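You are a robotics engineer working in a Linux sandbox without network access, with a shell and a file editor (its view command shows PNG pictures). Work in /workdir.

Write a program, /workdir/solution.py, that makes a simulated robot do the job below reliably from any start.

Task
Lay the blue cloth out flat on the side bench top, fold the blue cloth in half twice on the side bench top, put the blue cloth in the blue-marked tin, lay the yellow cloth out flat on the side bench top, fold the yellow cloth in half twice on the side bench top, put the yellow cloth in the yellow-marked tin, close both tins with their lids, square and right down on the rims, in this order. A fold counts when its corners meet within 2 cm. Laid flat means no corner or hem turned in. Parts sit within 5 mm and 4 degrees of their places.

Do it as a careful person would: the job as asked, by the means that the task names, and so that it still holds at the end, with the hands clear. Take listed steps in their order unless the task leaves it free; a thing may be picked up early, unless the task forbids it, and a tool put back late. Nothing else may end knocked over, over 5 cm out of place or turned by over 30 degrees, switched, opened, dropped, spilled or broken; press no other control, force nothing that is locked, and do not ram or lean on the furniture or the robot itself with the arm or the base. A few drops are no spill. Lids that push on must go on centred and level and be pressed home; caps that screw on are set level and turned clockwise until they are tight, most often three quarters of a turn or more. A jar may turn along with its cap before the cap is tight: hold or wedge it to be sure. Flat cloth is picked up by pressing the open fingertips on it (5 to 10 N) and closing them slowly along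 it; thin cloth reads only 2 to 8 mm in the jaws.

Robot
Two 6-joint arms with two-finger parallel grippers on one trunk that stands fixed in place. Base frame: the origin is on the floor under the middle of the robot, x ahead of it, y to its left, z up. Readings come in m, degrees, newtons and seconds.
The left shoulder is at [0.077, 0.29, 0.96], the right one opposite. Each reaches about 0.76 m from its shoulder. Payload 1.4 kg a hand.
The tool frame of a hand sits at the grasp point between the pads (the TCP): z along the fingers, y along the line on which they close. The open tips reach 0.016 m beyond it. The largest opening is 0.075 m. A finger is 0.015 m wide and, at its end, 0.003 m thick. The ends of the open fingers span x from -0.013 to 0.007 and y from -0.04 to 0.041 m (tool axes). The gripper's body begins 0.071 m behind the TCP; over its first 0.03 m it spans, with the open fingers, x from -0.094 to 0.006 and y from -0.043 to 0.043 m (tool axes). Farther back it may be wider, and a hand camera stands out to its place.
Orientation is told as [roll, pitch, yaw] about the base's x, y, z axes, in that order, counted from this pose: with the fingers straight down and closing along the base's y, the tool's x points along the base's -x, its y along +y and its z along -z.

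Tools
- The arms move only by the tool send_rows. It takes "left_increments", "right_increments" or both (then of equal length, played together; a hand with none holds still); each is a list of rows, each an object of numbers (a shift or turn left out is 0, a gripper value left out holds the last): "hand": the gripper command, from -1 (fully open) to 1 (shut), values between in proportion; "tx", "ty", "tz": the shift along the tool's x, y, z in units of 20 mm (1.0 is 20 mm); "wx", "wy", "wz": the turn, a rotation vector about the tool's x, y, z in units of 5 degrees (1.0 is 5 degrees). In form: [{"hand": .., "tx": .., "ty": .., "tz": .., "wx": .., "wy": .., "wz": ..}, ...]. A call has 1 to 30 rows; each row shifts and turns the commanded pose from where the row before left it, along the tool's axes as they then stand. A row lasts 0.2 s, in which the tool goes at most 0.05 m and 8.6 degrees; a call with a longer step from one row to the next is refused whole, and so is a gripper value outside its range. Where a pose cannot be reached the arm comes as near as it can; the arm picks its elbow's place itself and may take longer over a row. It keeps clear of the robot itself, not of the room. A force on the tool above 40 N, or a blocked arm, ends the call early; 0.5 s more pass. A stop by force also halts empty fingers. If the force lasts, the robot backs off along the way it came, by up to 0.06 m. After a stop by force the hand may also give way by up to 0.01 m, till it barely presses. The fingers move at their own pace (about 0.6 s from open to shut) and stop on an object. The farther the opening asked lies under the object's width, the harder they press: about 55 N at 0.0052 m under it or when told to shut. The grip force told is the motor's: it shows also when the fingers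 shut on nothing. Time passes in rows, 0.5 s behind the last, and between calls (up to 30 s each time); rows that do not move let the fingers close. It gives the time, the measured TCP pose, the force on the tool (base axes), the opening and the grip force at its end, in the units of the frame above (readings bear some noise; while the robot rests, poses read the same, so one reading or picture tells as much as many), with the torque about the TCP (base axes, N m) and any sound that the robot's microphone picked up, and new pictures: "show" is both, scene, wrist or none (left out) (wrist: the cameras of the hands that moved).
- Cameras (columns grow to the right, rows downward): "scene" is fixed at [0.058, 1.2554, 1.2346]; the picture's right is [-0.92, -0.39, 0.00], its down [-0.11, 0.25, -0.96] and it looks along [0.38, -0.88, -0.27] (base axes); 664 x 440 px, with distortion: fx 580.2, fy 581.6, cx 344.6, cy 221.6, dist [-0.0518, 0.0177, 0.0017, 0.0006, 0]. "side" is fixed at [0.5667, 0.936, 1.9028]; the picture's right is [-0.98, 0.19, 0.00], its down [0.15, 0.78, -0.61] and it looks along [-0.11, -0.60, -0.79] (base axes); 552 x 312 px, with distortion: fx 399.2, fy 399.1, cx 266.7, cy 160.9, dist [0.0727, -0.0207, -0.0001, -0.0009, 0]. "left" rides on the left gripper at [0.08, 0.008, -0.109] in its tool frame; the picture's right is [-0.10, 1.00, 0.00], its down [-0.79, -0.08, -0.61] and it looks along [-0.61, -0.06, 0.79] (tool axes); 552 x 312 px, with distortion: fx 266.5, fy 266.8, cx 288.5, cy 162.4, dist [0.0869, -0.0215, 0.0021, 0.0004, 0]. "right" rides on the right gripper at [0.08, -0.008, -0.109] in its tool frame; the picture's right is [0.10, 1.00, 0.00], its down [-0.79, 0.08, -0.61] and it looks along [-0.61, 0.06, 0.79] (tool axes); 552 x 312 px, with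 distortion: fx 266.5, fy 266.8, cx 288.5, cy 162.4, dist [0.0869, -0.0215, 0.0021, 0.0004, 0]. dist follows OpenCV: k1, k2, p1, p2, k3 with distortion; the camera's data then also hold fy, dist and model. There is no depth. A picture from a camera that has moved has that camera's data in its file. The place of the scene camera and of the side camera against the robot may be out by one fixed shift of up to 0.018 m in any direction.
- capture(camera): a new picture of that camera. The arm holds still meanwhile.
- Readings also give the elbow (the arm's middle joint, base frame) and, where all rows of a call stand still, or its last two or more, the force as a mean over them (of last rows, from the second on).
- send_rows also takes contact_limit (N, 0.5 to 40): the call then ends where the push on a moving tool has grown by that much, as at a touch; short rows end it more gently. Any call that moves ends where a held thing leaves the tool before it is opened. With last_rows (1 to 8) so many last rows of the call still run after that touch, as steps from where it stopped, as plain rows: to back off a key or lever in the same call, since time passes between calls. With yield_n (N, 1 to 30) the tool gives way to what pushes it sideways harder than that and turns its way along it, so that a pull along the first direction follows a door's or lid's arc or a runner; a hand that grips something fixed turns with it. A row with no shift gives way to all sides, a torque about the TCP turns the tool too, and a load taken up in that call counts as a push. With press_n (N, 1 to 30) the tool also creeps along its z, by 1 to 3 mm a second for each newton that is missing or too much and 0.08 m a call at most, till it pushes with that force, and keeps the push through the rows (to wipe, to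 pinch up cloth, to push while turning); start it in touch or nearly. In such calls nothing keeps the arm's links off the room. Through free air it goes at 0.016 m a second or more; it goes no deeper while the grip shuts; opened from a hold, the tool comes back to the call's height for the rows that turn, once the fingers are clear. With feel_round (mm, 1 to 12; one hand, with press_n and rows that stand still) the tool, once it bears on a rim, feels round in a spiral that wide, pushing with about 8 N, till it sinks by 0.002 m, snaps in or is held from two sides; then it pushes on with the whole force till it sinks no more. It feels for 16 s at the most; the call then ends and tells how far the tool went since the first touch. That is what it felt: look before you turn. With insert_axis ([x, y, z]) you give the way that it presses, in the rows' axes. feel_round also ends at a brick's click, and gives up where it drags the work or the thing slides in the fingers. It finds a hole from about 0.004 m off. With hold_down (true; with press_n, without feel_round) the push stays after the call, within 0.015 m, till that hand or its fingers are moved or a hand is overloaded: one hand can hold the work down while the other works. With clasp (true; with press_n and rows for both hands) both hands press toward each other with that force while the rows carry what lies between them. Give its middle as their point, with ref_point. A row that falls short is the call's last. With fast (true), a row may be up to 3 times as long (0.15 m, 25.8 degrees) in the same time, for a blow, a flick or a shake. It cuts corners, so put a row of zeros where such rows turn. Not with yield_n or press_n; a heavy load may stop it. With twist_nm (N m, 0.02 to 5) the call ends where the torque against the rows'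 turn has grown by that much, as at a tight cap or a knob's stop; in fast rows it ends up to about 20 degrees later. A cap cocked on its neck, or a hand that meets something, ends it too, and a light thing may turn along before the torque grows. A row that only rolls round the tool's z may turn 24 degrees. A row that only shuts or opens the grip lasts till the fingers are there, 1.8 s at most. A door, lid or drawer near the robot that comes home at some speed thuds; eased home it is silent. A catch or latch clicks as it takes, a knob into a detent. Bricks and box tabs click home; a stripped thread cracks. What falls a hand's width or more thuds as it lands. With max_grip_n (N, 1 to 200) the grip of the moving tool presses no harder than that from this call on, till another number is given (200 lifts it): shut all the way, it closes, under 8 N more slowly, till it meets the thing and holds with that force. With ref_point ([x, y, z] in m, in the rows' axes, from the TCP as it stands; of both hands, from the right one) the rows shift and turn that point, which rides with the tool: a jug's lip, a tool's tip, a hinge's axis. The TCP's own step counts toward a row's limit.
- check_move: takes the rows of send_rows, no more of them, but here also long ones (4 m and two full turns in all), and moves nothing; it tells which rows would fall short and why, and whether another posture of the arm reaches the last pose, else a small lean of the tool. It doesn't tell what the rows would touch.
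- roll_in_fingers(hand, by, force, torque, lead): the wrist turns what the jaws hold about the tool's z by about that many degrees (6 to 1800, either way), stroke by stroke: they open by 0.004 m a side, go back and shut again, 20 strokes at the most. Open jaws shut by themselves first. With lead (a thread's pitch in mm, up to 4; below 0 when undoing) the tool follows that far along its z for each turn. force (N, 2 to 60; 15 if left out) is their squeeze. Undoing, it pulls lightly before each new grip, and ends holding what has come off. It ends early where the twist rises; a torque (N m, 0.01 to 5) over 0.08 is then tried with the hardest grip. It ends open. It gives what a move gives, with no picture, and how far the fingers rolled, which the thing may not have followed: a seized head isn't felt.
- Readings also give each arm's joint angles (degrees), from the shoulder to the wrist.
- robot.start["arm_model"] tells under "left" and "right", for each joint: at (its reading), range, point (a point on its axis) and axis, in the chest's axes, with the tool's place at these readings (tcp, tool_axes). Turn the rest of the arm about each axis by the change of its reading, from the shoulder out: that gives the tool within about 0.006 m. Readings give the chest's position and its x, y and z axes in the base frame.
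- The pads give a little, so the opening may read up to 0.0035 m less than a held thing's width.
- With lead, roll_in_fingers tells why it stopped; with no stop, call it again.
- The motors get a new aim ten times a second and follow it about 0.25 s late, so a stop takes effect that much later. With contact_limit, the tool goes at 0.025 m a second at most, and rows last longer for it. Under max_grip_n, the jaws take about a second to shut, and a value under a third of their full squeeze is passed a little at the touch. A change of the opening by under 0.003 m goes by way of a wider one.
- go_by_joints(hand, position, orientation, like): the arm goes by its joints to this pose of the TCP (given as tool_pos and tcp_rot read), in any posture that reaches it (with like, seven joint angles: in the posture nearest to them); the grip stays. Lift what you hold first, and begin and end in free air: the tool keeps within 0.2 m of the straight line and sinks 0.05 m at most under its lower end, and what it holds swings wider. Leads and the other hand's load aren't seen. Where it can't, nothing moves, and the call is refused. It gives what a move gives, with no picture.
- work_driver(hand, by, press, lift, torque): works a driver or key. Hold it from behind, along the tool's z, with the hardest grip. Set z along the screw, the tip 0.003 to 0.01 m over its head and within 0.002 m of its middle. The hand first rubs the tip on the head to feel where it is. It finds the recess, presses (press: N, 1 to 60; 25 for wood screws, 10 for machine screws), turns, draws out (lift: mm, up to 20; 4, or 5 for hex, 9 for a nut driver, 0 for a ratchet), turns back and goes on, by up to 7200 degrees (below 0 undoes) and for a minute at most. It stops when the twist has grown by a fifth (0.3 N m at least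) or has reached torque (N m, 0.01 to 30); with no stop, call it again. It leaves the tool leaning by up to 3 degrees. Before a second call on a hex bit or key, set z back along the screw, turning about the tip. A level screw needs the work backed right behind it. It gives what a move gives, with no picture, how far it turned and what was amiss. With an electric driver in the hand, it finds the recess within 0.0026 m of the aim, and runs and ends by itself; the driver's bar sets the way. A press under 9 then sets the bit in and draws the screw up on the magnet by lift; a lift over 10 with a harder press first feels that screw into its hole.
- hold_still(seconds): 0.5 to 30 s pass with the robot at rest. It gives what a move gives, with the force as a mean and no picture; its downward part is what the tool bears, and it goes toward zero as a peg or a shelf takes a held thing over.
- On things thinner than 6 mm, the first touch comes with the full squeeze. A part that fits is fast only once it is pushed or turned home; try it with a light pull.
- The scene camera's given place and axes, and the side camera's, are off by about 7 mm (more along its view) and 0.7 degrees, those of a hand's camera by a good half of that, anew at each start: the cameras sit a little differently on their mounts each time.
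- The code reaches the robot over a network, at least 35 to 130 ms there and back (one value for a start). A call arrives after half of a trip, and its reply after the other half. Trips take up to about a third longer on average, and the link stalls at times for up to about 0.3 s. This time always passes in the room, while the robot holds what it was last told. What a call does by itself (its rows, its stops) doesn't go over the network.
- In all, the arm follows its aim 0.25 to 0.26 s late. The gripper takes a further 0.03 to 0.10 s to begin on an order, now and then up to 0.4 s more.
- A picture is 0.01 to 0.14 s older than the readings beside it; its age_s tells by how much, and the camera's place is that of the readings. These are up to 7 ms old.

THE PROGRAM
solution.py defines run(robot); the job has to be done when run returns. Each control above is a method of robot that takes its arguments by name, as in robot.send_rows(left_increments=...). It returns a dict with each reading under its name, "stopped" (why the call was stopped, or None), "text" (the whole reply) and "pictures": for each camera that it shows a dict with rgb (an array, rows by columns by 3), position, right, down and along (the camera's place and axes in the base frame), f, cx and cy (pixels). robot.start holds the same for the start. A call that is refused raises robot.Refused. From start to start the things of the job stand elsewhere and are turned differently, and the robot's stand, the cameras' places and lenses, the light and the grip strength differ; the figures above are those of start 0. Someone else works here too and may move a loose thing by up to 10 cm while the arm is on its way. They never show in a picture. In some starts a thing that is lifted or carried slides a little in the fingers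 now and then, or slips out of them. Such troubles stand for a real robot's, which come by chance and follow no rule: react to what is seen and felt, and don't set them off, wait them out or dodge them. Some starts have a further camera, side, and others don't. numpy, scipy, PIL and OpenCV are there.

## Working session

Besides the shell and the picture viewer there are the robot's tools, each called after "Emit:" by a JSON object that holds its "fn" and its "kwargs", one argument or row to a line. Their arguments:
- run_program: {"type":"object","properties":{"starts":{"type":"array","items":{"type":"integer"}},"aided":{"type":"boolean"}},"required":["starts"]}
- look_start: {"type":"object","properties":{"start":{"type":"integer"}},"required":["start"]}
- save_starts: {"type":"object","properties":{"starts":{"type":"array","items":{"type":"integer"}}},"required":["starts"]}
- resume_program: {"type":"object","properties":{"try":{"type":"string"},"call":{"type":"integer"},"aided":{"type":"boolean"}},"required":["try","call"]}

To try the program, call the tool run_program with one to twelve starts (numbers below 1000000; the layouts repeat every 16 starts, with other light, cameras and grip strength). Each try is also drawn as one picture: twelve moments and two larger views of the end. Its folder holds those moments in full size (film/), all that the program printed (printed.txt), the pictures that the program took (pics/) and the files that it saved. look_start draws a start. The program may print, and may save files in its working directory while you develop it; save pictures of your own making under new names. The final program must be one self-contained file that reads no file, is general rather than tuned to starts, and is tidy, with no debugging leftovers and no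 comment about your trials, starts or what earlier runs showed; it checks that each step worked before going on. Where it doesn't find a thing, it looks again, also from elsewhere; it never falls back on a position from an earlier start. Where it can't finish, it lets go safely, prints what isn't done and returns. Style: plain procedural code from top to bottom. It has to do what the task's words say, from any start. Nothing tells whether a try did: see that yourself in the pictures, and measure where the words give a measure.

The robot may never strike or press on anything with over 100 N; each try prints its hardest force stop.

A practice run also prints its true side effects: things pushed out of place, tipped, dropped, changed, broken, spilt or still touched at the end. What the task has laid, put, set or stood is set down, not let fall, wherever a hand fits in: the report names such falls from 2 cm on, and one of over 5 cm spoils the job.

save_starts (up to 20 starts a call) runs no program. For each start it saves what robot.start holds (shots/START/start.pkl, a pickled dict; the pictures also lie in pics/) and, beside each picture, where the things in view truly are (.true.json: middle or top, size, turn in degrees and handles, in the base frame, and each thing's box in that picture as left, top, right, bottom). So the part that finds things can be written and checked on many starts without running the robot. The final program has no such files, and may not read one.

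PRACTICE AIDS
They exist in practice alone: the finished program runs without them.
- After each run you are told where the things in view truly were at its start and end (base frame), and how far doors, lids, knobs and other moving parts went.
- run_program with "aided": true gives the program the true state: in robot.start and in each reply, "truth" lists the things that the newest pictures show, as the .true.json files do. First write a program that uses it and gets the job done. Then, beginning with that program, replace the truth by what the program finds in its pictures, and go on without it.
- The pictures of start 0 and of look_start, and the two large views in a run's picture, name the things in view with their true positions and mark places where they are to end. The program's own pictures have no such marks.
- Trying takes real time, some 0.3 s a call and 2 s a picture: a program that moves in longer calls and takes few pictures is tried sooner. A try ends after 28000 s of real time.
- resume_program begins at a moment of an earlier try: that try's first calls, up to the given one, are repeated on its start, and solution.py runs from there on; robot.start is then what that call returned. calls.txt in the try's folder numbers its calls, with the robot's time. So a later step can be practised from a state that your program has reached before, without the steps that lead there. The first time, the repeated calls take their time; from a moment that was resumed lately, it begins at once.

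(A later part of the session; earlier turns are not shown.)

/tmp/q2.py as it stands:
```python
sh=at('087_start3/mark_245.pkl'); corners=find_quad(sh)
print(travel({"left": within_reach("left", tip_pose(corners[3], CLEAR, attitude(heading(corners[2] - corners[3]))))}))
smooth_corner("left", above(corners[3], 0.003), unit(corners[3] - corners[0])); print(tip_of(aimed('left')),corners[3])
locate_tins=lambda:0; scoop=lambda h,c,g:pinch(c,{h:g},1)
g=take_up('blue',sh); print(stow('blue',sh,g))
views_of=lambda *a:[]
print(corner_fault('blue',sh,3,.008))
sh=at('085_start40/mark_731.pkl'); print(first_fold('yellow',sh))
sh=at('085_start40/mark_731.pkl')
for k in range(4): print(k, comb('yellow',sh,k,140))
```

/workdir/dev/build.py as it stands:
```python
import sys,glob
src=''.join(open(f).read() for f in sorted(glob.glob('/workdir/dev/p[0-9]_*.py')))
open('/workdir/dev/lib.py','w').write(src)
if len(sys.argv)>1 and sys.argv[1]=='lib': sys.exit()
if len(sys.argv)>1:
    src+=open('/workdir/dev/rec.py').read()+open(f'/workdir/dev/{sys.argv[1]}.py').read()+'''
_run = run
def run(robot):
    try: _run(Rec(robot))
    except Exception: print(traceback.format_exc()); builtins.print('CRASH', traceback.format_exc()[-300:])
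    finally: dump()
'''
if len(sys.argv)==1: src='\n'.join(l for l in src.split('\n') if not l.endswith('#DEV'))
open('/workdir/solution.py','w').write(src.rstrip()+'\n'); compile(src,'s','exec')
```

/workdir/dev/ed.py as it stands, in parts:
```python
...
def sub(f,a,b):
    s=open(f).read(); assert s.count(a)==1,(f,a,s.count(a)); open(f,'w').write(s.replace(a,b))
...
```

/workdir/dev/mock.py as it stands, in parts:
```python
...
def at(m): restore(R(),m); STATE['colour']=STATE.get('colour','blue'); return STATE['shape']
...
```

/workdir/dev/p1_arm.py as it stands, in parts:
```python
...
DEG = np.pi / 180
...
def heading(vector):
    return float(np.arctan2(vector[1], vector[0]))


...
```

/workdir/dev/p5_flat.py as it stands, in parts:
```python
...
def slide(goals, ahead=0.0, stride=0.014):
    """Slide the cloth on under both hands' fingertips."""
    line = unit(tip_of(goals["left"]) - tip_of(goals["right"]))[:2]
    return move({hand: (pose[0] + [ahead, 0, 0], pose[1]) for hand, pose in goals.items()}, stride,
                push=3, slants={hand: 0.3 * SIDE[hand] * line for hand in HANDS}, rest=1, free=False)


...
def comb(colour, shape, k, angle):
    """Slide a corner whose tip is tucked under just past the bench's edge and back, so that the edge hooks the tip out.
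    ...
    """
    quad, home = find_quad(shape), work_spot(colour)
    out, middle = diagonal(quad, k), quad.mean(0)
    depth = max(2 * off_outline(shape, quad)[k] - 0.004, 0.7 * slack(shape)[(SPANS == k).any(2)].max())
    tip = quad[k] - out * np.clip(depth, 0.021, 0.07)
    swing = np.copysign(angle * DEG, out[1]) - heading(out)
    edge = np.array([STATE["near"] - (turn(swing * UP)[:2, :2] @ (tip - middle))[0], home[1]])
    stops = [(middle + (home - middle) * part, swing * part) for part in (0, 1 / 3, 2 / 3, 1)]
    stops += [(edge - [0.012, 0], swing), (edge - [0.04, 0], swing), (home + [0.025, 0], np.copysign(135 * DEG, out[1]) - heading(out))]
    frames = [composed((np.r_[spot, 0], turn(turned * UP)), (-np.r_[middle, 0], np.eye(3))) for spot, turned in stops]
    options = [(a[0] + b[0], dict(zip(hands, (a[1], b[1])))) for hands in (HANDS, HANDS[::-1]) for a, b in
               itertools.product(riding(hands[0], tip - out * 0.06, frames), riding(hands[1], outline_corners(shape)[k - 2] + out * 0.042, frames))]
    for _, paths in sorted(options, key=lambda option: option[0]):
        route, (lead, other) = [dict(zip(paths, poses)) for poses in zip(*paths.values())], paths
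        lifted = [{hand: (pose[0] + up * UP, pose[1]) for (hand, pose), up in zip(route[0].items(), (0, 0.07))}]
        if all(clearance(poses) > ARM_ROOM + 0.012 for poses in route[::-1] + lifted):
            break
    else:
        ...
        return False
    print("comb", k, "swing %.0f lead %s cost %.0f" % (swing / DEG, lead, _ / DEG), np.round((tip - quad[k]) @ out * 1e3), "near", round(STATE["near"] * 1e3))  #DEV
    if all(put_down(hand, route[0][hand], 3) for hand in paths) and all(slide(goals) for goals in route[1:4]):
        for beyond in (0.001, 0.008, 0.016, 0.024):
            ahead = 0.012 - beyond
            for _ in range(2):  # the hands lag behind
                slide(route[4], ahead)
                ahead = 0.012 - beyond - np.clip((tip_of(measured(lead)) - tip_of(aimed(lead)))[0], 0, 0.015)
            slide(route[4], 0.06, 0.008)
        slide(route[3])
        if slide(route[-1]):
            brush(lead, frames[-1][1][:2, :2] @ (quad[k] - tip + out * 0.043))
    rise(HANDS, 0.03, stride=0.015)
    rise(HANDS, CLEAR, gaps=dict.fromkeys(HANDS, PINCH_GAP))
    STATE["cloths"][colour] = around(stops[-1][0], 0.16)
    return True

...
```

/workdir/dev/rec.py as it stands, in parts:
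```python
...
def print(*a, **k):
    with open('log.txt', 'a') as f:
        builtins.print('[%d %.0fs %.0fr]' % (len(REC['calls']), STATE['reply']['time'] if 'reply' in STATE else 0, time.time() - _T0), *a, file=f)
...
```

```bash
cd /workdir/dev; python3 - <<'E'
from ed import *
sub('p5_flat.py','''    stops += [(edge - [0.012, 0], swing), (edge - [0.04, 0], swing), (home + [0.025, 0], np.copysign(135 * DEG, out[1]) - heading(out))]
''','''    stops += [(edge + [ahead, 0], swing) for ahead in (-0.012, 0.048, -0.04)]
    stops += [(home + [0.025, 0], np.copysign(135 * DEG, out[1]) - heading(out))]
''')
sub('p5_flat.py','slide(route[4], 0.06, 0.008)','slide(route[5], 0, 0.008)')
E
sed -i "s/'fold1','drawn','smoothed'/'fold1','drawn','stowed'/" O
python3 build.py x_all; cat > /tmp/q3.py <<'E'
for m in ('085_start40/mark_731.pkl',):
  for k in range(4):
    sh=at(m); print(k, comb('yellow',sh,k,140))
E
python3 mock.py < /tmp/q3.py 2>&1 | tail -20; python3 mock.py < /tmp/q2.py 2>&1 | grep -c LEEWAY; sed -n 348,420p p1_arm.py; sed -n 1,85p p4_hold.py
```

```text
[0 1381s 6r] comb 0 swing -12 lead right cost 64 -21.0 near 168
[0 1430s 6r] NOTE brushed  1,-0.0 F -0,0 
[0 1432s 6r] 0 True
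[0 1381s 10r] comb 1 swing -102 lead right cost 61 -21.0 near 168
[0 1430s 10r] NOTE brushed  1,-0.0 F -0,0 
[0 1432s 10r] 1 True
[0 1381s 14r] comb 2 swing 88 lead left cost 71 -21.0 near 168
[0 1432s 14r] NOTE brushed  1,-0.0 F -2,-1
[0 1434s 14r] 2 True
[0 1381s 20r] comb 3 swing -3 lead left cost 68 -21.0 near 168
[0 1427s 20r] NOTE brushed  1,-0.0 F -2,-1
[0 1429s 20r] 3 True

0
    """The poses within reach; two hands lean away from each other as far as they need to."""
    way = heading(tip_of(poses["right"]) - tip_of(poses["left"])) if len(poses) == 2 else 0
    for lean in np.arange(0, 45, 3) * DEG:
        option = {hand: within_reach(hand, leant(pose, SIDE[hand] * lean, way)) for hand, pose in poses.items()}
        if len(poses) == 1 or clearance(option) > ARM_ROOM:
            break
    return option


def joint_path(hand, goal):
    """Poses along an even turn of all joints to goal, kept above the lower of its two ends."""
    first, last = joints_for(hand, aimed(hand)), joints_for(hand, goal)
    count = max(steps_between(aimed(hand), goal, 0.04, 7 * DEG), int(np.abs(last - first).max() / (9 * DEG)))
    floor = min(aimed(hand)[0][2], goal[0][2])
    path = [true_pose(hand, first + (last - first) * k / count, 0) for k in range(1, count + 1)]
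    return [within_reach(hand, (np.r_[position[:2], max(position[2], floor)], rotation))
            for position, rotation in path[:-1]] + [goal]


def rest_pose(hand):
    base = ARMS[hand]["base"]
    return base + [0.26, SIDE[hand] * 0.1, -0.01], attitude(SIDE[hand] * 10 * DEG, 8 * DEG)


def regain(hand):
    """Give an empty hand whose command was cut short a known one again."""
    arm = ARMS[hand]
    position, rotation = chain(hand, joints_for(hand, within_reach(hand, measured(hand))))[1]
    angles = Rotation.from_matrix(rotation @ FINGERS_DOWN).as_euler("xyz", degrees=True)
    try:
        STATE["reply"] = STATE["robot"].go_by_joints(hand=hand, position=position.tolist(), orientation=angles.tolist())
    except STATE["robot"].Refused:
        return
    arm.update(command=(position, rotation), going=np.zeros(6), adrift=False)
    take_reading(hand)


def travel(goals, **options):
    """Go through free air to the goals; an empty hand that is in the way makes room first."""
    rise(goals, CLEAR)
    for hand in goals:
        if ARMS[hand]["adrift"]:
            regain(hand)
    paths = {hand: joint_path(hand, goal) for hand, goal in goals.items()}
    count = max(len(path) for path in paths.values())
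    room = min(clearance({hand: path[min(k, len(path) - 1)] for hand, path in paths.items()}) for k in range(count))
    if room < min(ARM_ROOM, clearance({}) - 0.002):
        idle = [hand for hand in HANDS if hand not in goals and ARMS[hand]["gap"] > 0]
        rise(idle, CLEAR)
        move({hand: aside(hand, aimed(hand)) for hand in idle or goals})
        play({hand: joint_path(hand, rest_pose(hand) if idle else aside(hand, goals[hand])) for hand in idle or goals})
        paths = {hand: joint_path(hand, goal) for hand, goal in goals.items()}
    return play(paths, **options)


def aside(hand, pose):
    return within_reach(hand, (pose[0] + [0, SIDE[hand] * 0.09, 0.01], pose[1]))


def park(hands=HANDS):
    travel({hand: rest_pose(hand) for hand in hands}, gaps={hand: OPEN for hand in hands})


# ---------------------------------------------------------------- pinching cloth

STACK = {0: 0, 2: 0.0012, 4: 0.002}  # the height of so many layers under a fingertip
PINCH_GAP = 0.042
WEDGED = 0.005  # cloth that lies flat between the fingertips keeps them this far apart
PLAIN_PINCH = dict(gap=PINCH_GAP, layers=0, tilt=0, rock=False, margin=0.012, hover=0.018, push=8.0)


def clear_of_tins(pose):
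    centres, radii = ball_centres(pose), HAND_BALLS[:, 3]
    low = centres[:, 2] - radii < STATE["bench_z"] + TIN_HEIGHT + 0.005
    return not in_tins(centres[low], radii[low] + 0.005).any()


def has_room(hand, pose, allowance=0.0):
    return leeway(hand, pose) > -allowance * 2 and clearance({hand: pose}) > ARM_ROOM - allowance and clear_of_tins(pose)


def closing_pose(grip, part, height=0.0):
    """The pose when the jaws have shut by this part.

    Two fingers on the cloth close evenly and pinch up its top layer. In a scoop the inner finger
    stays and pins all layers, and the hand tilts to keep the outer one on the bench, under their hems.
    """
    outer, inner = grip["bite"]
    gap = distance(outer, inner) * (1 - part)
    tilt = min(np.arctan2(STACK[grip["layers"]], gap), 6 * DEG)
    middle = inner + (outer - inner) * (1 - part * bool(grip["layers"])) / 2
    return leant(tip_pose(middle, height + np.sin(tilt) * gap / 2, grip["rotation"]), tilt + grip["tilt"], heading(inner - outer))


def find_bite(grip, mask):
    """The places (outer, inner) of the two fingertips nearest to the grip's target, or None."""
    points, target = grip["points"], grip["target"]
    across = toward(grip["yaw"] + np.pi / 2)
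    if grip["layers"]:
        strip = (points[mask & (np.abs(cross(points - target, across)) < 0.008)] - target) @ across
        if len(strip) < 600:
            return None
        way = -np.sign(strip.mean())
        edge = target + way * across * np.percentile(way * strip, 99)
        return edge + way * across * 0.012, edge - way * across * (grip["gap"] - 0.003)
    depth = ndimage.distance_transform_edt(mask) * MAP_STEP
    rows, columns = np.round(across * grip["gap"] / 2 / MAP_STEP).astype(int)
    room = np.minimum(np.roll(depth, (rows, columns), (0, 1)), np.roll(depth, (-rows, -columns), (0, 1)))
    spot = points.reshape(-1, 2)[np.where(room >= grip["margin"], np.linalg.norm(points - target, axis=2), 1).argmin()]
    if distance(spot, target) > 0.025 + grip["gap"] / 2:
        return None
    return sorted([spot + across * grip["gap"] / 2, spot - across * grip["gap"] / 2], key=lambda tip: distance(tip, target))


def make_grip(hand, shape, target, yaw, lean=0, **details):
    """A pinch with this yaw next to the target, or None; a scoop, if layers are given.

    It leans by as nearly this many degrees as the hand can. Its margin is from the cloth's edge to a fingertip.
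    """
    row, column = np.round((target - shape["points"][0, 0]) / MAP_STEP).astype(int)
    half = int(2.4 * details.get("gap", PINCH_GAP) / MAP_STEP)
    near = np.s_[max(row - half, 0):row + half, max(column - half, 0):column + half]
    grip = dict(PLAIN_PINCH, points=shape["points"][near], mask=shape["mask"][near], target=target, yaw=yaw) | details
    grip["bite"] = find_bite(grip, grip["mask"])
    if grip["bite"] is None or in_tins(np.array(grip["bite"]), 0.022).any():
        return None
    for angle in sorted(range(-21, 43, 3), key=lambda angle: abs(angle - lean)):
        grip.update(rotation=attitude(yaw, angle * DEG), cost=abs(angle * DEG) + distance(grip["bite"][0], target) / 0.02)
        poses = closing_pose(grip, 1), closing_pose(grip, 0, 0.04)
        if all(leeway(hand, pose) > DEG for pose in poses) and clear_of_tins(poses[0]):
            return grip
    return None


def find_grips(hand, shape, target, gap):
    """All ways for the hand to pinch the cloth next to the target."""
    yaws = heading(target - ARMS[hand]["base"][:2]) + np.arange(-105, 106, 15) * DEG
    return [grip for yaw in yaws if (grip := make_grip(hand, shape, target, yaw, gap=gap))]


def opening(hand):
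    return STATE["reply"][hand + "_finger_gap"]


def holds(hand):
    return opening(hand) > 0.0004
```

Emit:
{"fn": "run_program", "kwargs": {
  "starts": [64,65,66,67,68,70,71,72,73,74,76,78],
  "aided": true
}}

```text
start 64: the program ran to its end; ended at 1567 s after 865 calls; force stops 0; side effects: none; picture: runs/089_start64/film.png
truly, at the start (base frame, m): blue cloth middle [0.391, 0.293, 0.744], its own corners [[0.364, 0.39, 0.733], [0.393, 0.325, 0.731], [0.427, 0.254, 0.742], [0.334, 0.336, 0.731]], 29% lying open; side bench top top [0.534, -0.04, 0.73], turned -90.0 degrees; blue-marked tin top [0.404, -0.22, 0.733], turned -90.0 degrees; yellow cloth middle [0.631, 0.311, 0.746], its own corners [[0.539, 0.385, 0.738], [0.576, 0.339, 0.731], [0.733, 0.276, 0.731], [0.698, 0.356, 0.732]], 30% lying open; yellow-marked tin top [0.586, -0.22, 0.733], turned -90.0 degrees; square tin lid middle [0.395, -0.431, 0.747], turned -93.0 degrees; square tin lid middle [0.638, -0.43, 0.747], turned 92.0 degrees; strapped tin pair middle [0.495, -0.22, 0.75], turned -90.0 degrees
truly, at the end (base frame, m): blue cloth middle [0.409, -0.211, 0.738], its own corners [[0.352, -0.174, 0.735], [0.358, -0.155, 0.736], [0.357, -0.163, 0.753], [0.355, -0.162, 0.753]], 25% lying open; side bench top top [0.534, -0.04, 0.73], turned -90.0 degrees; blue-marked tin top [0.404, -0.22, 0.733], turned -90.0 degrees; yellow cloth middle [0.631, 0.311, 0.746], its own corners [[0.539, 0.385, 0.738], [0.576, 0.339, 0.731], [0.733, 0.276, 0.731], [0.698, 0.356, 0.732]], 30% lying open; yellow-marked tin top [0.586, -0.22, 0.733], turned -90.0 degrees; square tin lid middle [0.395, -0.431, 0.747], turned -93.0 degrees; square tin lid middle [0.638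, -0.43, 0.747], turned 92.0 degrees; strapped tin pair middle [0.495, -0.22, 0.75], turned -90.0 degrees

start 65: the program ran to its end; ended at 1542 s after 868 calls; force stops 0; side effects: none; picture: runs/089_start65/film.png
truly, at the start (base frame, m): blue cloth middle [0.357, 0.35, 0.745], its own corners [[0.324, 0.455, 0.731], [0.368, 0.383, 0.731], [0.375, 0.291, 0.76], [0.292, 0.393, 0.731]], 31% lying open; side bench top top [0.534, 0.01, 0.73], turned -90.0 degrees; blue-marked tin top [0.404, -0.17, 0.733], turned -90.0 degrees; yellow cloth middle [0.638, 0.291, 0.746], its own corners [[0.534, 0.35, 0.735], [0.576, 0.297, 0.731], [0.74, 0.247, 0.731], [0.714, 0.344, 0.731]], 32% lying open; yellow-marked tin top [0.586, -0.17, 0.733], turned -90.0 degrees; square tin lid middle [0.395, -0.374, 0.747], turned -80.0 degrees; square tin lid middle [0.666, -0.364, 0.747], turned -92.0 degrees; strapped tin pair middle [0.495, -0.17, 0.75], turned -90.0 degrees
truly, at the end (base frame, m): blue cloth middle [0.424, 0.121, 0.732], its own corners [[0.542, 0.235, 0.731], [0.523, 0.013, 0.731], [0.299, 0.013, 0.731], [0.321, 0.237, 0.743]], 95% lying open; side bench top top [0.534, 0.01, 0.73], turned -90.0 degrees; blue-marked tin top [0.404, -0.17, 0.733], turned -90.0 degrees; yellow cloth middle [0.638, 0.291, 0.746], its own corners [[0.534, 0.35, 0.735], [0.576, 0.297, 0.731], [0.74, 0.247, 0.731], [0.714, 0.344, 0.731]], 32% lying open; yellow-marked tin top [0.586, -0.17, 0.733], turned -90.0 degrees; square tin lid middle [0.395, -0.374, 0.747], turned -80.0 degrees; square tin lid middle [0.666, -0.364, 0.747], turned -92.0 degrees; strapped tin pair middle [0.495, -0.17, 0.75], turned -90.0 degrees

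start 66: the program ran to its end; ended at 1605 s after 822 calls; force stops 0; side effects: none; picture: runs/089_start66/film.png
truly, at the start (base frame, m): blue cloth middle [0.307, 0.226, 0.745], its own corners [[0.269, 0.335, 0.731], [0.321, 0.257, 0.731], [0.359, 0.08, 0.731], [0.24, 0.247, 0.733]], 42% lying open; side bench top top [0.484, -0.04, 0.73], turned -90.0 degrees; blue-marked tin top [0.354, -0.22, 0.733], turned -90.0 degrees; yellow cloth middle [0.537, 0.342, 0.744], its own corners [[0.426, 0.349, 0.731], [0.479, 0.336, 0.731], [0.64, 0.364, 0.731], [0.564, 0.425, 0.731]], 31% lying open; yellow-marked tin top [0.536, -0.22, 0.733], turned -90.0 degrees; square tin lid middle [0.396, -0.425, 0.747], turned -178.0 degrees; square tin lid middle [0.645, -0.42, 0.747], turned 7.0 degrees; strapped tin pair middle [0.445, -0.22, 0.75], turned -90.0 degrees
truly, at the end (base frame, m): blue cloth middle [0.357, -0.201, 0.738], its own corners [[0.305, -0.145, 0.735], [0.303, -0.15, 0.753], [0.303, -0.143, 0.735], [0.313, -0.143, 0.735]], 26% lying open; side bench top top [0.484, -0.04, 0.73], turned -90.0 degrees; blue-marked tin top [0.354, -0.22, 0.733], turned -90.0 degrees; yellow cloth middle [0.342, 0.07, 0.733], its own corners [[0.297, 0.2, 0.731], [0.283, 0.189, 0.731], [0.284, -0.052, 0.731], [0.281, -0.04, 0.731]], 49% lying open; yellow-marked tin top [0.536, -0.22, 0.733], turned -90.0 degrees; square tin lid middle [0.396, -0.425, 0.747], turned -178.0 degrees; square tin lid middle [0.645, -0.42, 0.747], turned 7.0 degrees; strapped tin pair middle [0.445, -0.22, 0.75], turned -90.0 degrees

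start 67: the program ran to its end; ended at 1525 s after 792 calls; force stops 0; side effects: none; picture: runs/089_start67/film.png
truly, at the start (base frame, m): blue cloth middle [0.424, 0.277, 0.746], its own corners [[0.38, 0.375, 0.731], [0.444, 0.299, 0.731], [0.45, 0.131, 0.749], [0.364, 0.331, 0.731]], 36% lying open; side bench top top [0.534, -0.04, 0.73], turned -90.0 degrees; blue-marked tin top [0.404, -0.22, 0.733], turned -90.0 degrees; yellow cloth middle [0.658, 0.287, 0.741], its own corners [[0.542, 0.34, 0.734], [0.587, 0.294, 0.731], [0.758, 0.257, 0.731], [0.744, 0.356, 0.731]], 39% lying open; yellow-marked tin top [0.586, -0.22, 0.733], turned -90.0 degrees; square tin lid middle [0.422, -0.431, 0.747], turned -99.0 degrees; square tin lid middle [0.666, -0.428, 0.747], turned -169.0 degrees; strapped tin pair middle [0.495, -0.22, 0.75], turned -90.0 degrees
truly, at the end (base frame, m): blue cloth middle [0.357, 0.071, 0.739], its own corners [[0.407, 0.04, 0.731], [0.317, -0.055, 0.733], [0.279, 0.151, 0.731], [0.326, 0.144, 0.731]], 40% lying open; side bench top top [0.534, -0.04, 0.73], turned -90.0 degrees; blue-marked tin top [0.4, -0.235, 0.733], turned -86.0 degrees; yellow cloth middle [0.658, 0.287, 0.741], its own corners [[0.542, 0.34, 0.734], [0.587, 0.294, 0.731], [0.758, 0.257, 0.731], [0.744, 0.356, 0.731]], 39% lying open; yellow-marked tin top [0.582, -0.222, 0.733], turned -86.0 degrees; square tin lid middle [0.422, -0.431, 0.747], turned -99.0 degrees; square tin lid middle [0.666, -0.428, 0.747], turned -169.0 degrees; strapped tin pair middle [0.491, -0.228, 0.75], turned -86.0 degrees

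start 68: the program ran to its end; ended at 1560 s after 845 calls; force stops 0; side effects: none; picture: runs/089_start68/film.png
truly, at the start (base frame, m): blue cloth middle [0.264, 0.274, 0.744], its own corners [[0.217, 0.357, 0.731], [0.272, 0.301, 0.731], [0.297, 0.221, 0.746], [0.225, 0.326, 0.731]], 30% lying open; side bench top top [0.434, 0.01, 0.73], turned -90.0 degrees; blue-marked tin top [0.304, -0.17, 0.733], turned -90.0 degrees; yellow cloth middle [0.51, 0.283, 0.744], its own corners [[0.408, 0.342, 0.732], [0.432, 0.307, 0.731], [0.611, 0.282, 0.731], [0.588, 0.325, 0.732]], 27% lying open; yellow-marked tin top [0.486, -0.17, 0.733], turned -90.0 degrees; square tin lid middle [0.279, -0.377, 0.747], turned -93.0 degrees; square tin lid middle [0.581, -0.374, 0.747], turned -97.0 degrees; strapped tin pair middle [0.395, -0.17, 0.75], turned -90.0 degrees
truly, at the end (base frame, m): blue cloth middle [0.402, 0.081, 0.733], its own corners [[0.343, 0.205, 0.736], [0.35, 0.204, 0.732], [0.346, -0.041, 0.731], [0.34, -0.038, 0.731]], 51% lying open; side bench top top [0.434, 0.01, 0.73], turned -90.0 degrees; blue-marked tin top [0.304, -0.171, 0.733], turned -90.0 degrees; yellow cloth middle [0.509, 0.281, 0.743], its own corners [[0.406, 0.336, 0.731], [0.432, 0.307, 0.731], [0.611, 0.282, 0.731], [0.588, 0.326, 0.732]], 27% lying open; yellow-marked tin top [0.486, -0.171, 0.733], turned -90.0 degrees; square tin lid middle [0.279, -0.377, 0.747], turned -93.0 degrees; square tin lid middle [0.581, -0.374, 0.747], turned -97.0 degrees; strapped tin pair middle [0.395, -0.171, 0.75], turned -90.0 degrees

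start 70: the program ran to its end; ended at 2115 s after 1126 calls; force stops 0; side effects: none; picture: runs/089_start70/film.png
truly, at the start (base frame, m): blue cloth middle [0.386, 0.224, 0.745], its own corners [[0.341, 0.307, 0.731], [0.382, 0.243, 0.731], [0.387, 0.202, 0.757], [0.324, 0.278, 0.731]], 31% lying open; side bench top top [0.534, -0.14, 0.73], turned -90.0 degrees; blue-marked tin top [0.404, -0.32, 0.733], turned -90.0 degrees; yellow cloth middle [0.571, 0.174, 0.748], its own corners [[0.51, 0.262, 0.731], [0.531, 0.204, 0.731], [0.648, 0.132, 0.733], [0.535, 0.2, 0.758]], 21% lying open; yellow-marked tin top [0.586, -0.32, 0.733], turned -90.0 degrees; square tin lid middle [0.398, -0.525, 0.747], turned -80.0 degrees; square tin lid middle [0.645, -0.525, 0.747], turned -100.0 degrees; strapped tin pair middle [0.495, -0.32, 0.75], turned -90.0 degrees
truly, at the end (base frame, m): blue cloth middle [0.407, -0.305, 0.737], its own corners [[0.349, -0.253, 0.746], [0.353, -0.248, 0.746], [0.347, -0.246, 0.735], [0.349, -0.25, 0.735]], 27% lying open; side bench top top [0.534, -0.14, 0.73], turned -90.0 degrees; blue-marked tin top [0.404, -0.318, 0.733], turned -90.0 degrees; yellow cloth middle [0.58, -0.308, 0.738], its own corners [[0.532, -0.251, 0.735], [0.523, -0.258, 0.745], [0.518, -0.262, 0.748], [0.525, -0.264, 0.735]], 27% lying open; yellow-marked tin top [0.586, -0.32, 0.733], turned -90.0 degrees; square tin lid middle [0.407, -0.32, 0.78], turned -91.0 degrees; square tin lid middle [0.645, -0.525, 0.747], turned -100.0 degrees; strapped tin pair middle [0.495, -0.319, 0.75], turned -90.0 degrees

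start 71: the program ran to its end; ended at 1589 s after 840 calls; force stops 0; side effects: none; picture: runs/089_start71/film.png
truly, at the start (base frame, m): blue cloth middle [0.321, 0.336, 0.748], its own corners [[0.307, 0.439, 0.731], [0.319, 0.364, 0.731], [0.355, 0.255, 0.731], [0.27, 0.391, 0.731]], 30% lying open; side bench top top [0.484, -0.04, 0.73], turned -90.0 degrees; blue-marked tin top [0.354, -0.22, 0.733], turned -90.0 degrees; yellow cloth middle [0.598, 0.325, 0.744], its own corners [[0.49, 0.326, 0.735], [0.536, 0.302, 0.731], [0.724, 0.27, 0.731], [0.629, 0.424, 0.731]], 37% lying open; yellow-marked tin top [0.536, -0.22, 0.733], turned -90.0 degrees; square tin lid middle [0.344, -0.415, 0.747], turned -94.0 degrees; square tin lid middle [0.62, -0.419, 0.747], turned -96.0 degrees; strapped tin pair middle [0.445, -0.22, 0.75], turned -90.0 degrees
truly, at the end (base frame, m): blue cloth middle [0.36, -0.205, 0.737], its own corners [[0.309, -0.152, 0.753], [0.311, -0.15, 0.754], [0.312, -0.142, 0.74], [0.314, -0.143, 0.735]], 26% lying open; side bench top top [0.484, -0.04, 0.73], turned -90.0 degrees; blue-marked tin top [0.354, -0.219, 0.733], turned -90.0 degrees; yellow cloth middle [0.53, -0.199, 0.738], its own corners [[0.489, -0.14, 0.764], [0.488, -0.145, 0.757], [0.487, -0.142, 0.745], [0.501, -0.141, 0.751]], 26% lying open; yellow-marked tin top [0.536, -0.22, 0.733], turned -90.0 degrees; square tin lid middle [0.357, -0.218, 0.78], turned -90.0 degrees; square tin lid middle [0.539, -0.217, 0.78], turned -90.0 degrees; strapped tin pair middle [0.445, -0.22, 0.75], turned -90.0 degrees

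start 72: the program ran to its end; ended at 1562 s after 768 calls; force stops 0; side effects: none; picture: runs/089_start72/film.png
truly, at the start (base frame, m): blue cloth middle [0.331, 0.227, 0.746], its own corners [[0.285, 0.315, 0.731], [0.335, 0.258, 0.731], [0.353, 0.159, 0.772], [0.294, 0.245, 0.731]], 30% lying open; side bench top top [0.434, -0.04, 0.73], turned -90.0 degrees; blue-marked tin top [0.304, -0.22, 0.733], turned -90.0 degrees; yellow cloth middle [0.513, 0.245, 0.747], its own corners [[0.403, 0.266, 0.736], [0.459, 0.249, 0.731], [0.623, 0.255, 0.731], [0.504, 0.289, 0.742]], 26% lying open; yellow-marked tin top [0.486, -0.22, 0.733], turned -90.0 degrees; square tin lid middle [0.299, -0.44, 0.747], turned -90.0 degrees; square tin lid middle [0.565, -0.427, 0.747], turned -99.0 degrees; strapped tin pair middle [0.395, -0.22, 0.75], turned -90.0 degrees
truly, at the end (base frame, m): blue cloth middle [0.421, 0.04, 0.733], its own corners [[0.518, -0.091, 0.731], [0.301, -0.07, 0.731], [0.318, 0.165, 0.748], [0.544, 0.149, 0.733]], 94% lying open; side bench top top [0.434, -0.04, 0.73], turned -90.0 degrees; blue-marked tin top [0.302, -0.247, 0.733], turned -88.0 degrees; yellow cloth middle [0.514, 0.245, 0.746], its own corners [[0.404, 0.262, 0.736], [0.459, 0.249, 0.731], [0.623, 0.255, 0.731], [0.506, 0.291, 0.744]], 27% lying open; yellow-marked tin top [0.484, -0.241, 0.733], turned -88.0 degrees; square tin lid middle [0.299, -0.44, 0.747], turned -90.0 degrees; square tin lid middle [0.565, -0.427, 0.747], turned -99.0 degrees; strapped tin pair middle [0.393, -0.244, 0.75], turned -88.0 degrees

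start 73: the program ran to its end; ended at 1558 s after 840 calls; force stops 0; side effects: none; picture: runs/089_start73/film.png
truly, at the start (base frame, m): blue cloth middle [0.427, 0.18, 0.746], its own corners [[0.399, 0.284, 0.731], [0.412, 0.207, 0.731], [0.438, 0.054, 0.78], [0.374, 0.233, 0.731]], 33% lying open; side bench top top [0.534, -0.09, 0.73], turned -90.0 degrees; blue-marked tin top [0.404, -0.27, 0.733], turned -90.0 degrees; yellow cloth middle [0.669, 0.225, 0.744], its own corners [[0.571, 0.286, 0.734], [0.595, 0.222, 0.731], [0.757, 0.194, 0.731], [0.76, 0.288, 0.732]], 38% lying open; yellow-marked tin top [0.586, -0.27, 0.733], turned -90.0 degrees; square tin lid middle [0.384, -0.486, 0.747], turned -95.0 degrees; square tin lid middle [0.652, -0.471, 0.747], turned -98.0 degrees; strapped tin pair middle [0.495, -0.27, 0.75], turned -90.0 degrees
truly, at the end (base frame, m): blue cloth middle [0.404, -0.263, 0.737], its own corners [[0.363, -0.198, 0.742], [0.362, -0.194, 0.742], [0.359, -0.194, 0.737], [0.359, -0.2, 0.735]], 27% lying open; side bench top top [0.534, -0.09, 0.73], turned -90.0 degrees; blue-marked tin top [0.404, -0.27, 0.733], turned -90.0 degrees; yellow cloth middle [0.365, -0.002, 0.738], its own corners [[0.292, -0.124, 0.733], [0.325, -0.084, 0.735], [0.392, 0.097, 0.731], [0.303, 0.115, 0.732]], 51% lying open; yellow-marked tin top [0.586, -0.27, 0.733], turned -90.0 degrees; square tin lid middle [0.384, -0.486, 0.747], turned -95.0 degrees; square tin lid middle [0.652, -0.471, 0.747], turned -98.0 degrees; strapped tin pair middle [0.495, -0.27, 0.75], turned -90.0 degrees

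start 74: the program ran to its end; ended at 1523 s after 817 calls; force stops 0; side effects: none; picture: runs/089_start74/film.png
truly, at the start (base frame, m): blue cloth middle [0.312, 0.219, 0.747], its own corners [[0.277, 0.302, 0.731], [0.298, 0.254, 0.733], [0.345, 0.179, 0.75], [0.261, 0.262, 0.731]], 28% lying open; side bench top top [0.484, -0.04, 0.73], turned -90.0 degrees; blue-marked tin top [0.354, -0.22, 0.733], turned -90.0 degrees; yellow cloth middle [0.494, 0.258, 0.747], its own corners [[0.381, 0.281, 0.736], [0.438, 0.251, 0.731], [0.593, 0.273, 0.731], [0.544, 0.329, 0.742]], 26% lying open; yellow-marked tin top [0.536, -0.22, 0.733], turned -90.0 degrees; square tin lid middle [0.327, -0.416, 0.747], turned -88.0 degrees; square tin lid middle [0.583, -0.432, 0.747], turned -85.0 degrees; strapped tin pair middle [0.445, -0.22, 0.75], turned -90.0 degrees
truly, at the end (base frame, m): blue cloth middle [0.42, 0.044, 0.732], its own corners [[0.539, 0.168, 0.731], [0.293, 0.154, 0.731], [0.301, -0.082, 0.736], [0.544, -0.074, 0.733]], 99% lying open; side bench top top [0.484, -0.04, 0.73], turned -90.0 degrees; blue-marked tin top [0.354, -0.221, 0.733], turned -90.0 degrees; yellow cloth middle [0.495, 0.259, 0.747], its own corners [[0.381, 0.279, 0.737], [0.438, 0.251, 0.731], [0.595, 0.274, 0.731], [0.545, 0.33, 0.742]], 25% lying open; yellow-marked tin top [0.536, -0.22, 0.733], turned -90.0 degrees; square tin lid middle [0.327, -0.416, 0.747], turned -88.0 degrees; square tin lid middle [0.583, -0.432, 0.747], turned -85.0 degrees; strapped tin pair middle [0.445, -0.221, 0.75], turned -90.0 degrees

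start 76: the program ran to its end; ended at 1624 s after 874 calls; force stops 0; side effects: none; picture: runs/089_start76/film.png
truly, at the start (base frame, m): blue cloth middle [0.378, 0.237, 0.743], its own corners [[0.348, 0.342, 0.731], [0.391, 0.269, 0.731], [0.391, 0.083, 0.731], [0.307, 0.282, 0.731]], 44% lying open; side bench top top [0.484, -0.04, 0.73], turned -90.0 degrees; blue-marked tin top [0.354, -0.22, 0.733], turned -90.0 degrees; yellow cloth middle [0.578, 0.267, 0.741], its own corners [[0.479, 0.34, 0.731], [0.529, 0.294, 0.731], [0.65, 0.243, 0.731], [0.651, 0.326, 0.731]], 34% lying open; yellow-marked tin top [0.536, -0.22, 0.733], turned -90.0 degrees; square tin lid middle [0.327, -0.425, 0.747], turned -89.0 degrees; square tin lid middle [0.549, -0.42, 0.747], turned -88.0 degrees; strapped tin pair middle [0.445, -0.22, 0.75], turned -90.0 degrees
truly, at the end (base frame, m): blue cloth middle [0.354, -0.198, 0.737], its own corners [[0.307, -0.145, 0.76], [0.311, -0.14, 0.758], [0.304, -0.142, 0.736], [0.304, -0.142, 0.735]], 26% lying open; side bench top top [0.484, -0.04, 0.73], turned -90.0 degrees; blue-marked tin top [0.353, -0.22, 0.733], turned -90.0 degrees; yellow cloth middle [0.536, -0.201, 0.738], its own corners [[0.469, -0.161, 0.74], [0.48, -0.148, 0.737], [0.479, -0.149, 0.737], [0.471, -0.15, 0.741]], 26% lying open; yellow-marked tin top [0.535, -0.22, 0.733], turned -90.0 degrees; square tin lid middle [0.355, -0.218, 0.78], turned -90.0 degrees; square tin lid middle [0.533, -0.22, 0.78], turned -90.0 degrees; strapped tin pair middle [0.444, -0.22, 0.75], turned -90.0 degrees

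start 78: the program ran to its end; ended at 1521 s after 832 calls; force stops 0; side effects: none; picture: runs/089_start78/film.png
truly, at the start (base frame, m): blue cloth middle [0.389, 0.355, 0.743], its own corners [[0.381, 0.454, 0.732], [0.392, 0.388, 0.731], [0.393, 0.275, 0.744], [0.354, 0.417, 0.731]], 32% lying open; side bench top top [0.484, 0.01, 0.73], turned -90.0 degrees; blue-marked tin top [0.354, -0.17, 0.733], turned -90.0 degrees; yellow cloth middle [0.603, 0.297, 0.744], its own corners [[0.499, 0.353, 0.731], [0.549, 0.311, 0.731], [0.711, 0.254, 0.731], [0.664, 0.37, 0.732]], 35% lying open; yellow-marked tin top [0.536, -0.17, 0.733], turned -90.0 degrees; square tin lid middle [0.375, -0.388, 0.747], turned -94.0 degrees; square tin lid middle [0.612, -0.377, 0.747], turned 99.0 degrees; strapped tin pair middle [0.445, -0.17, 0.75], turned -90.0 degrees
truly, at the end (base frame, m): blue cloth middle [0.407, 0.112, 0.733], its own corners [[0.365, 0.181, 0.731], [0.376, 0.169, 0.743], [0.363, 0.18, 0.739], [0.366, 0.18, 0.739]], 28% lying open; side bench top top [0.484, 0.01, 0.73], turned -90.0 degrees; blue-marked tin top [0.354, -0.17, 0.733], turned -90.0 degrees; yellow cloth middle [0.603, 0.297, 0.744], its own corners [[0.497, 0.352, 0.731], [0.549, 0.312, 0.731], [0.711, 0.254, 0.731], [0.664, 0.37, 0.732]], 35% lying open; yellow-marked tin top [0.536, -0.17, 0.733], turned -90.0 degrees; square tin lid middle [0.375, -0.388, 0.747], turned -94.0 degrees; square tin lid middle [0.612, -0.377, 0.747], turned 99.0 degrees; strapped tin pair middle [0.445, -0.17, 0.75], turned -90.0 degrees
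```

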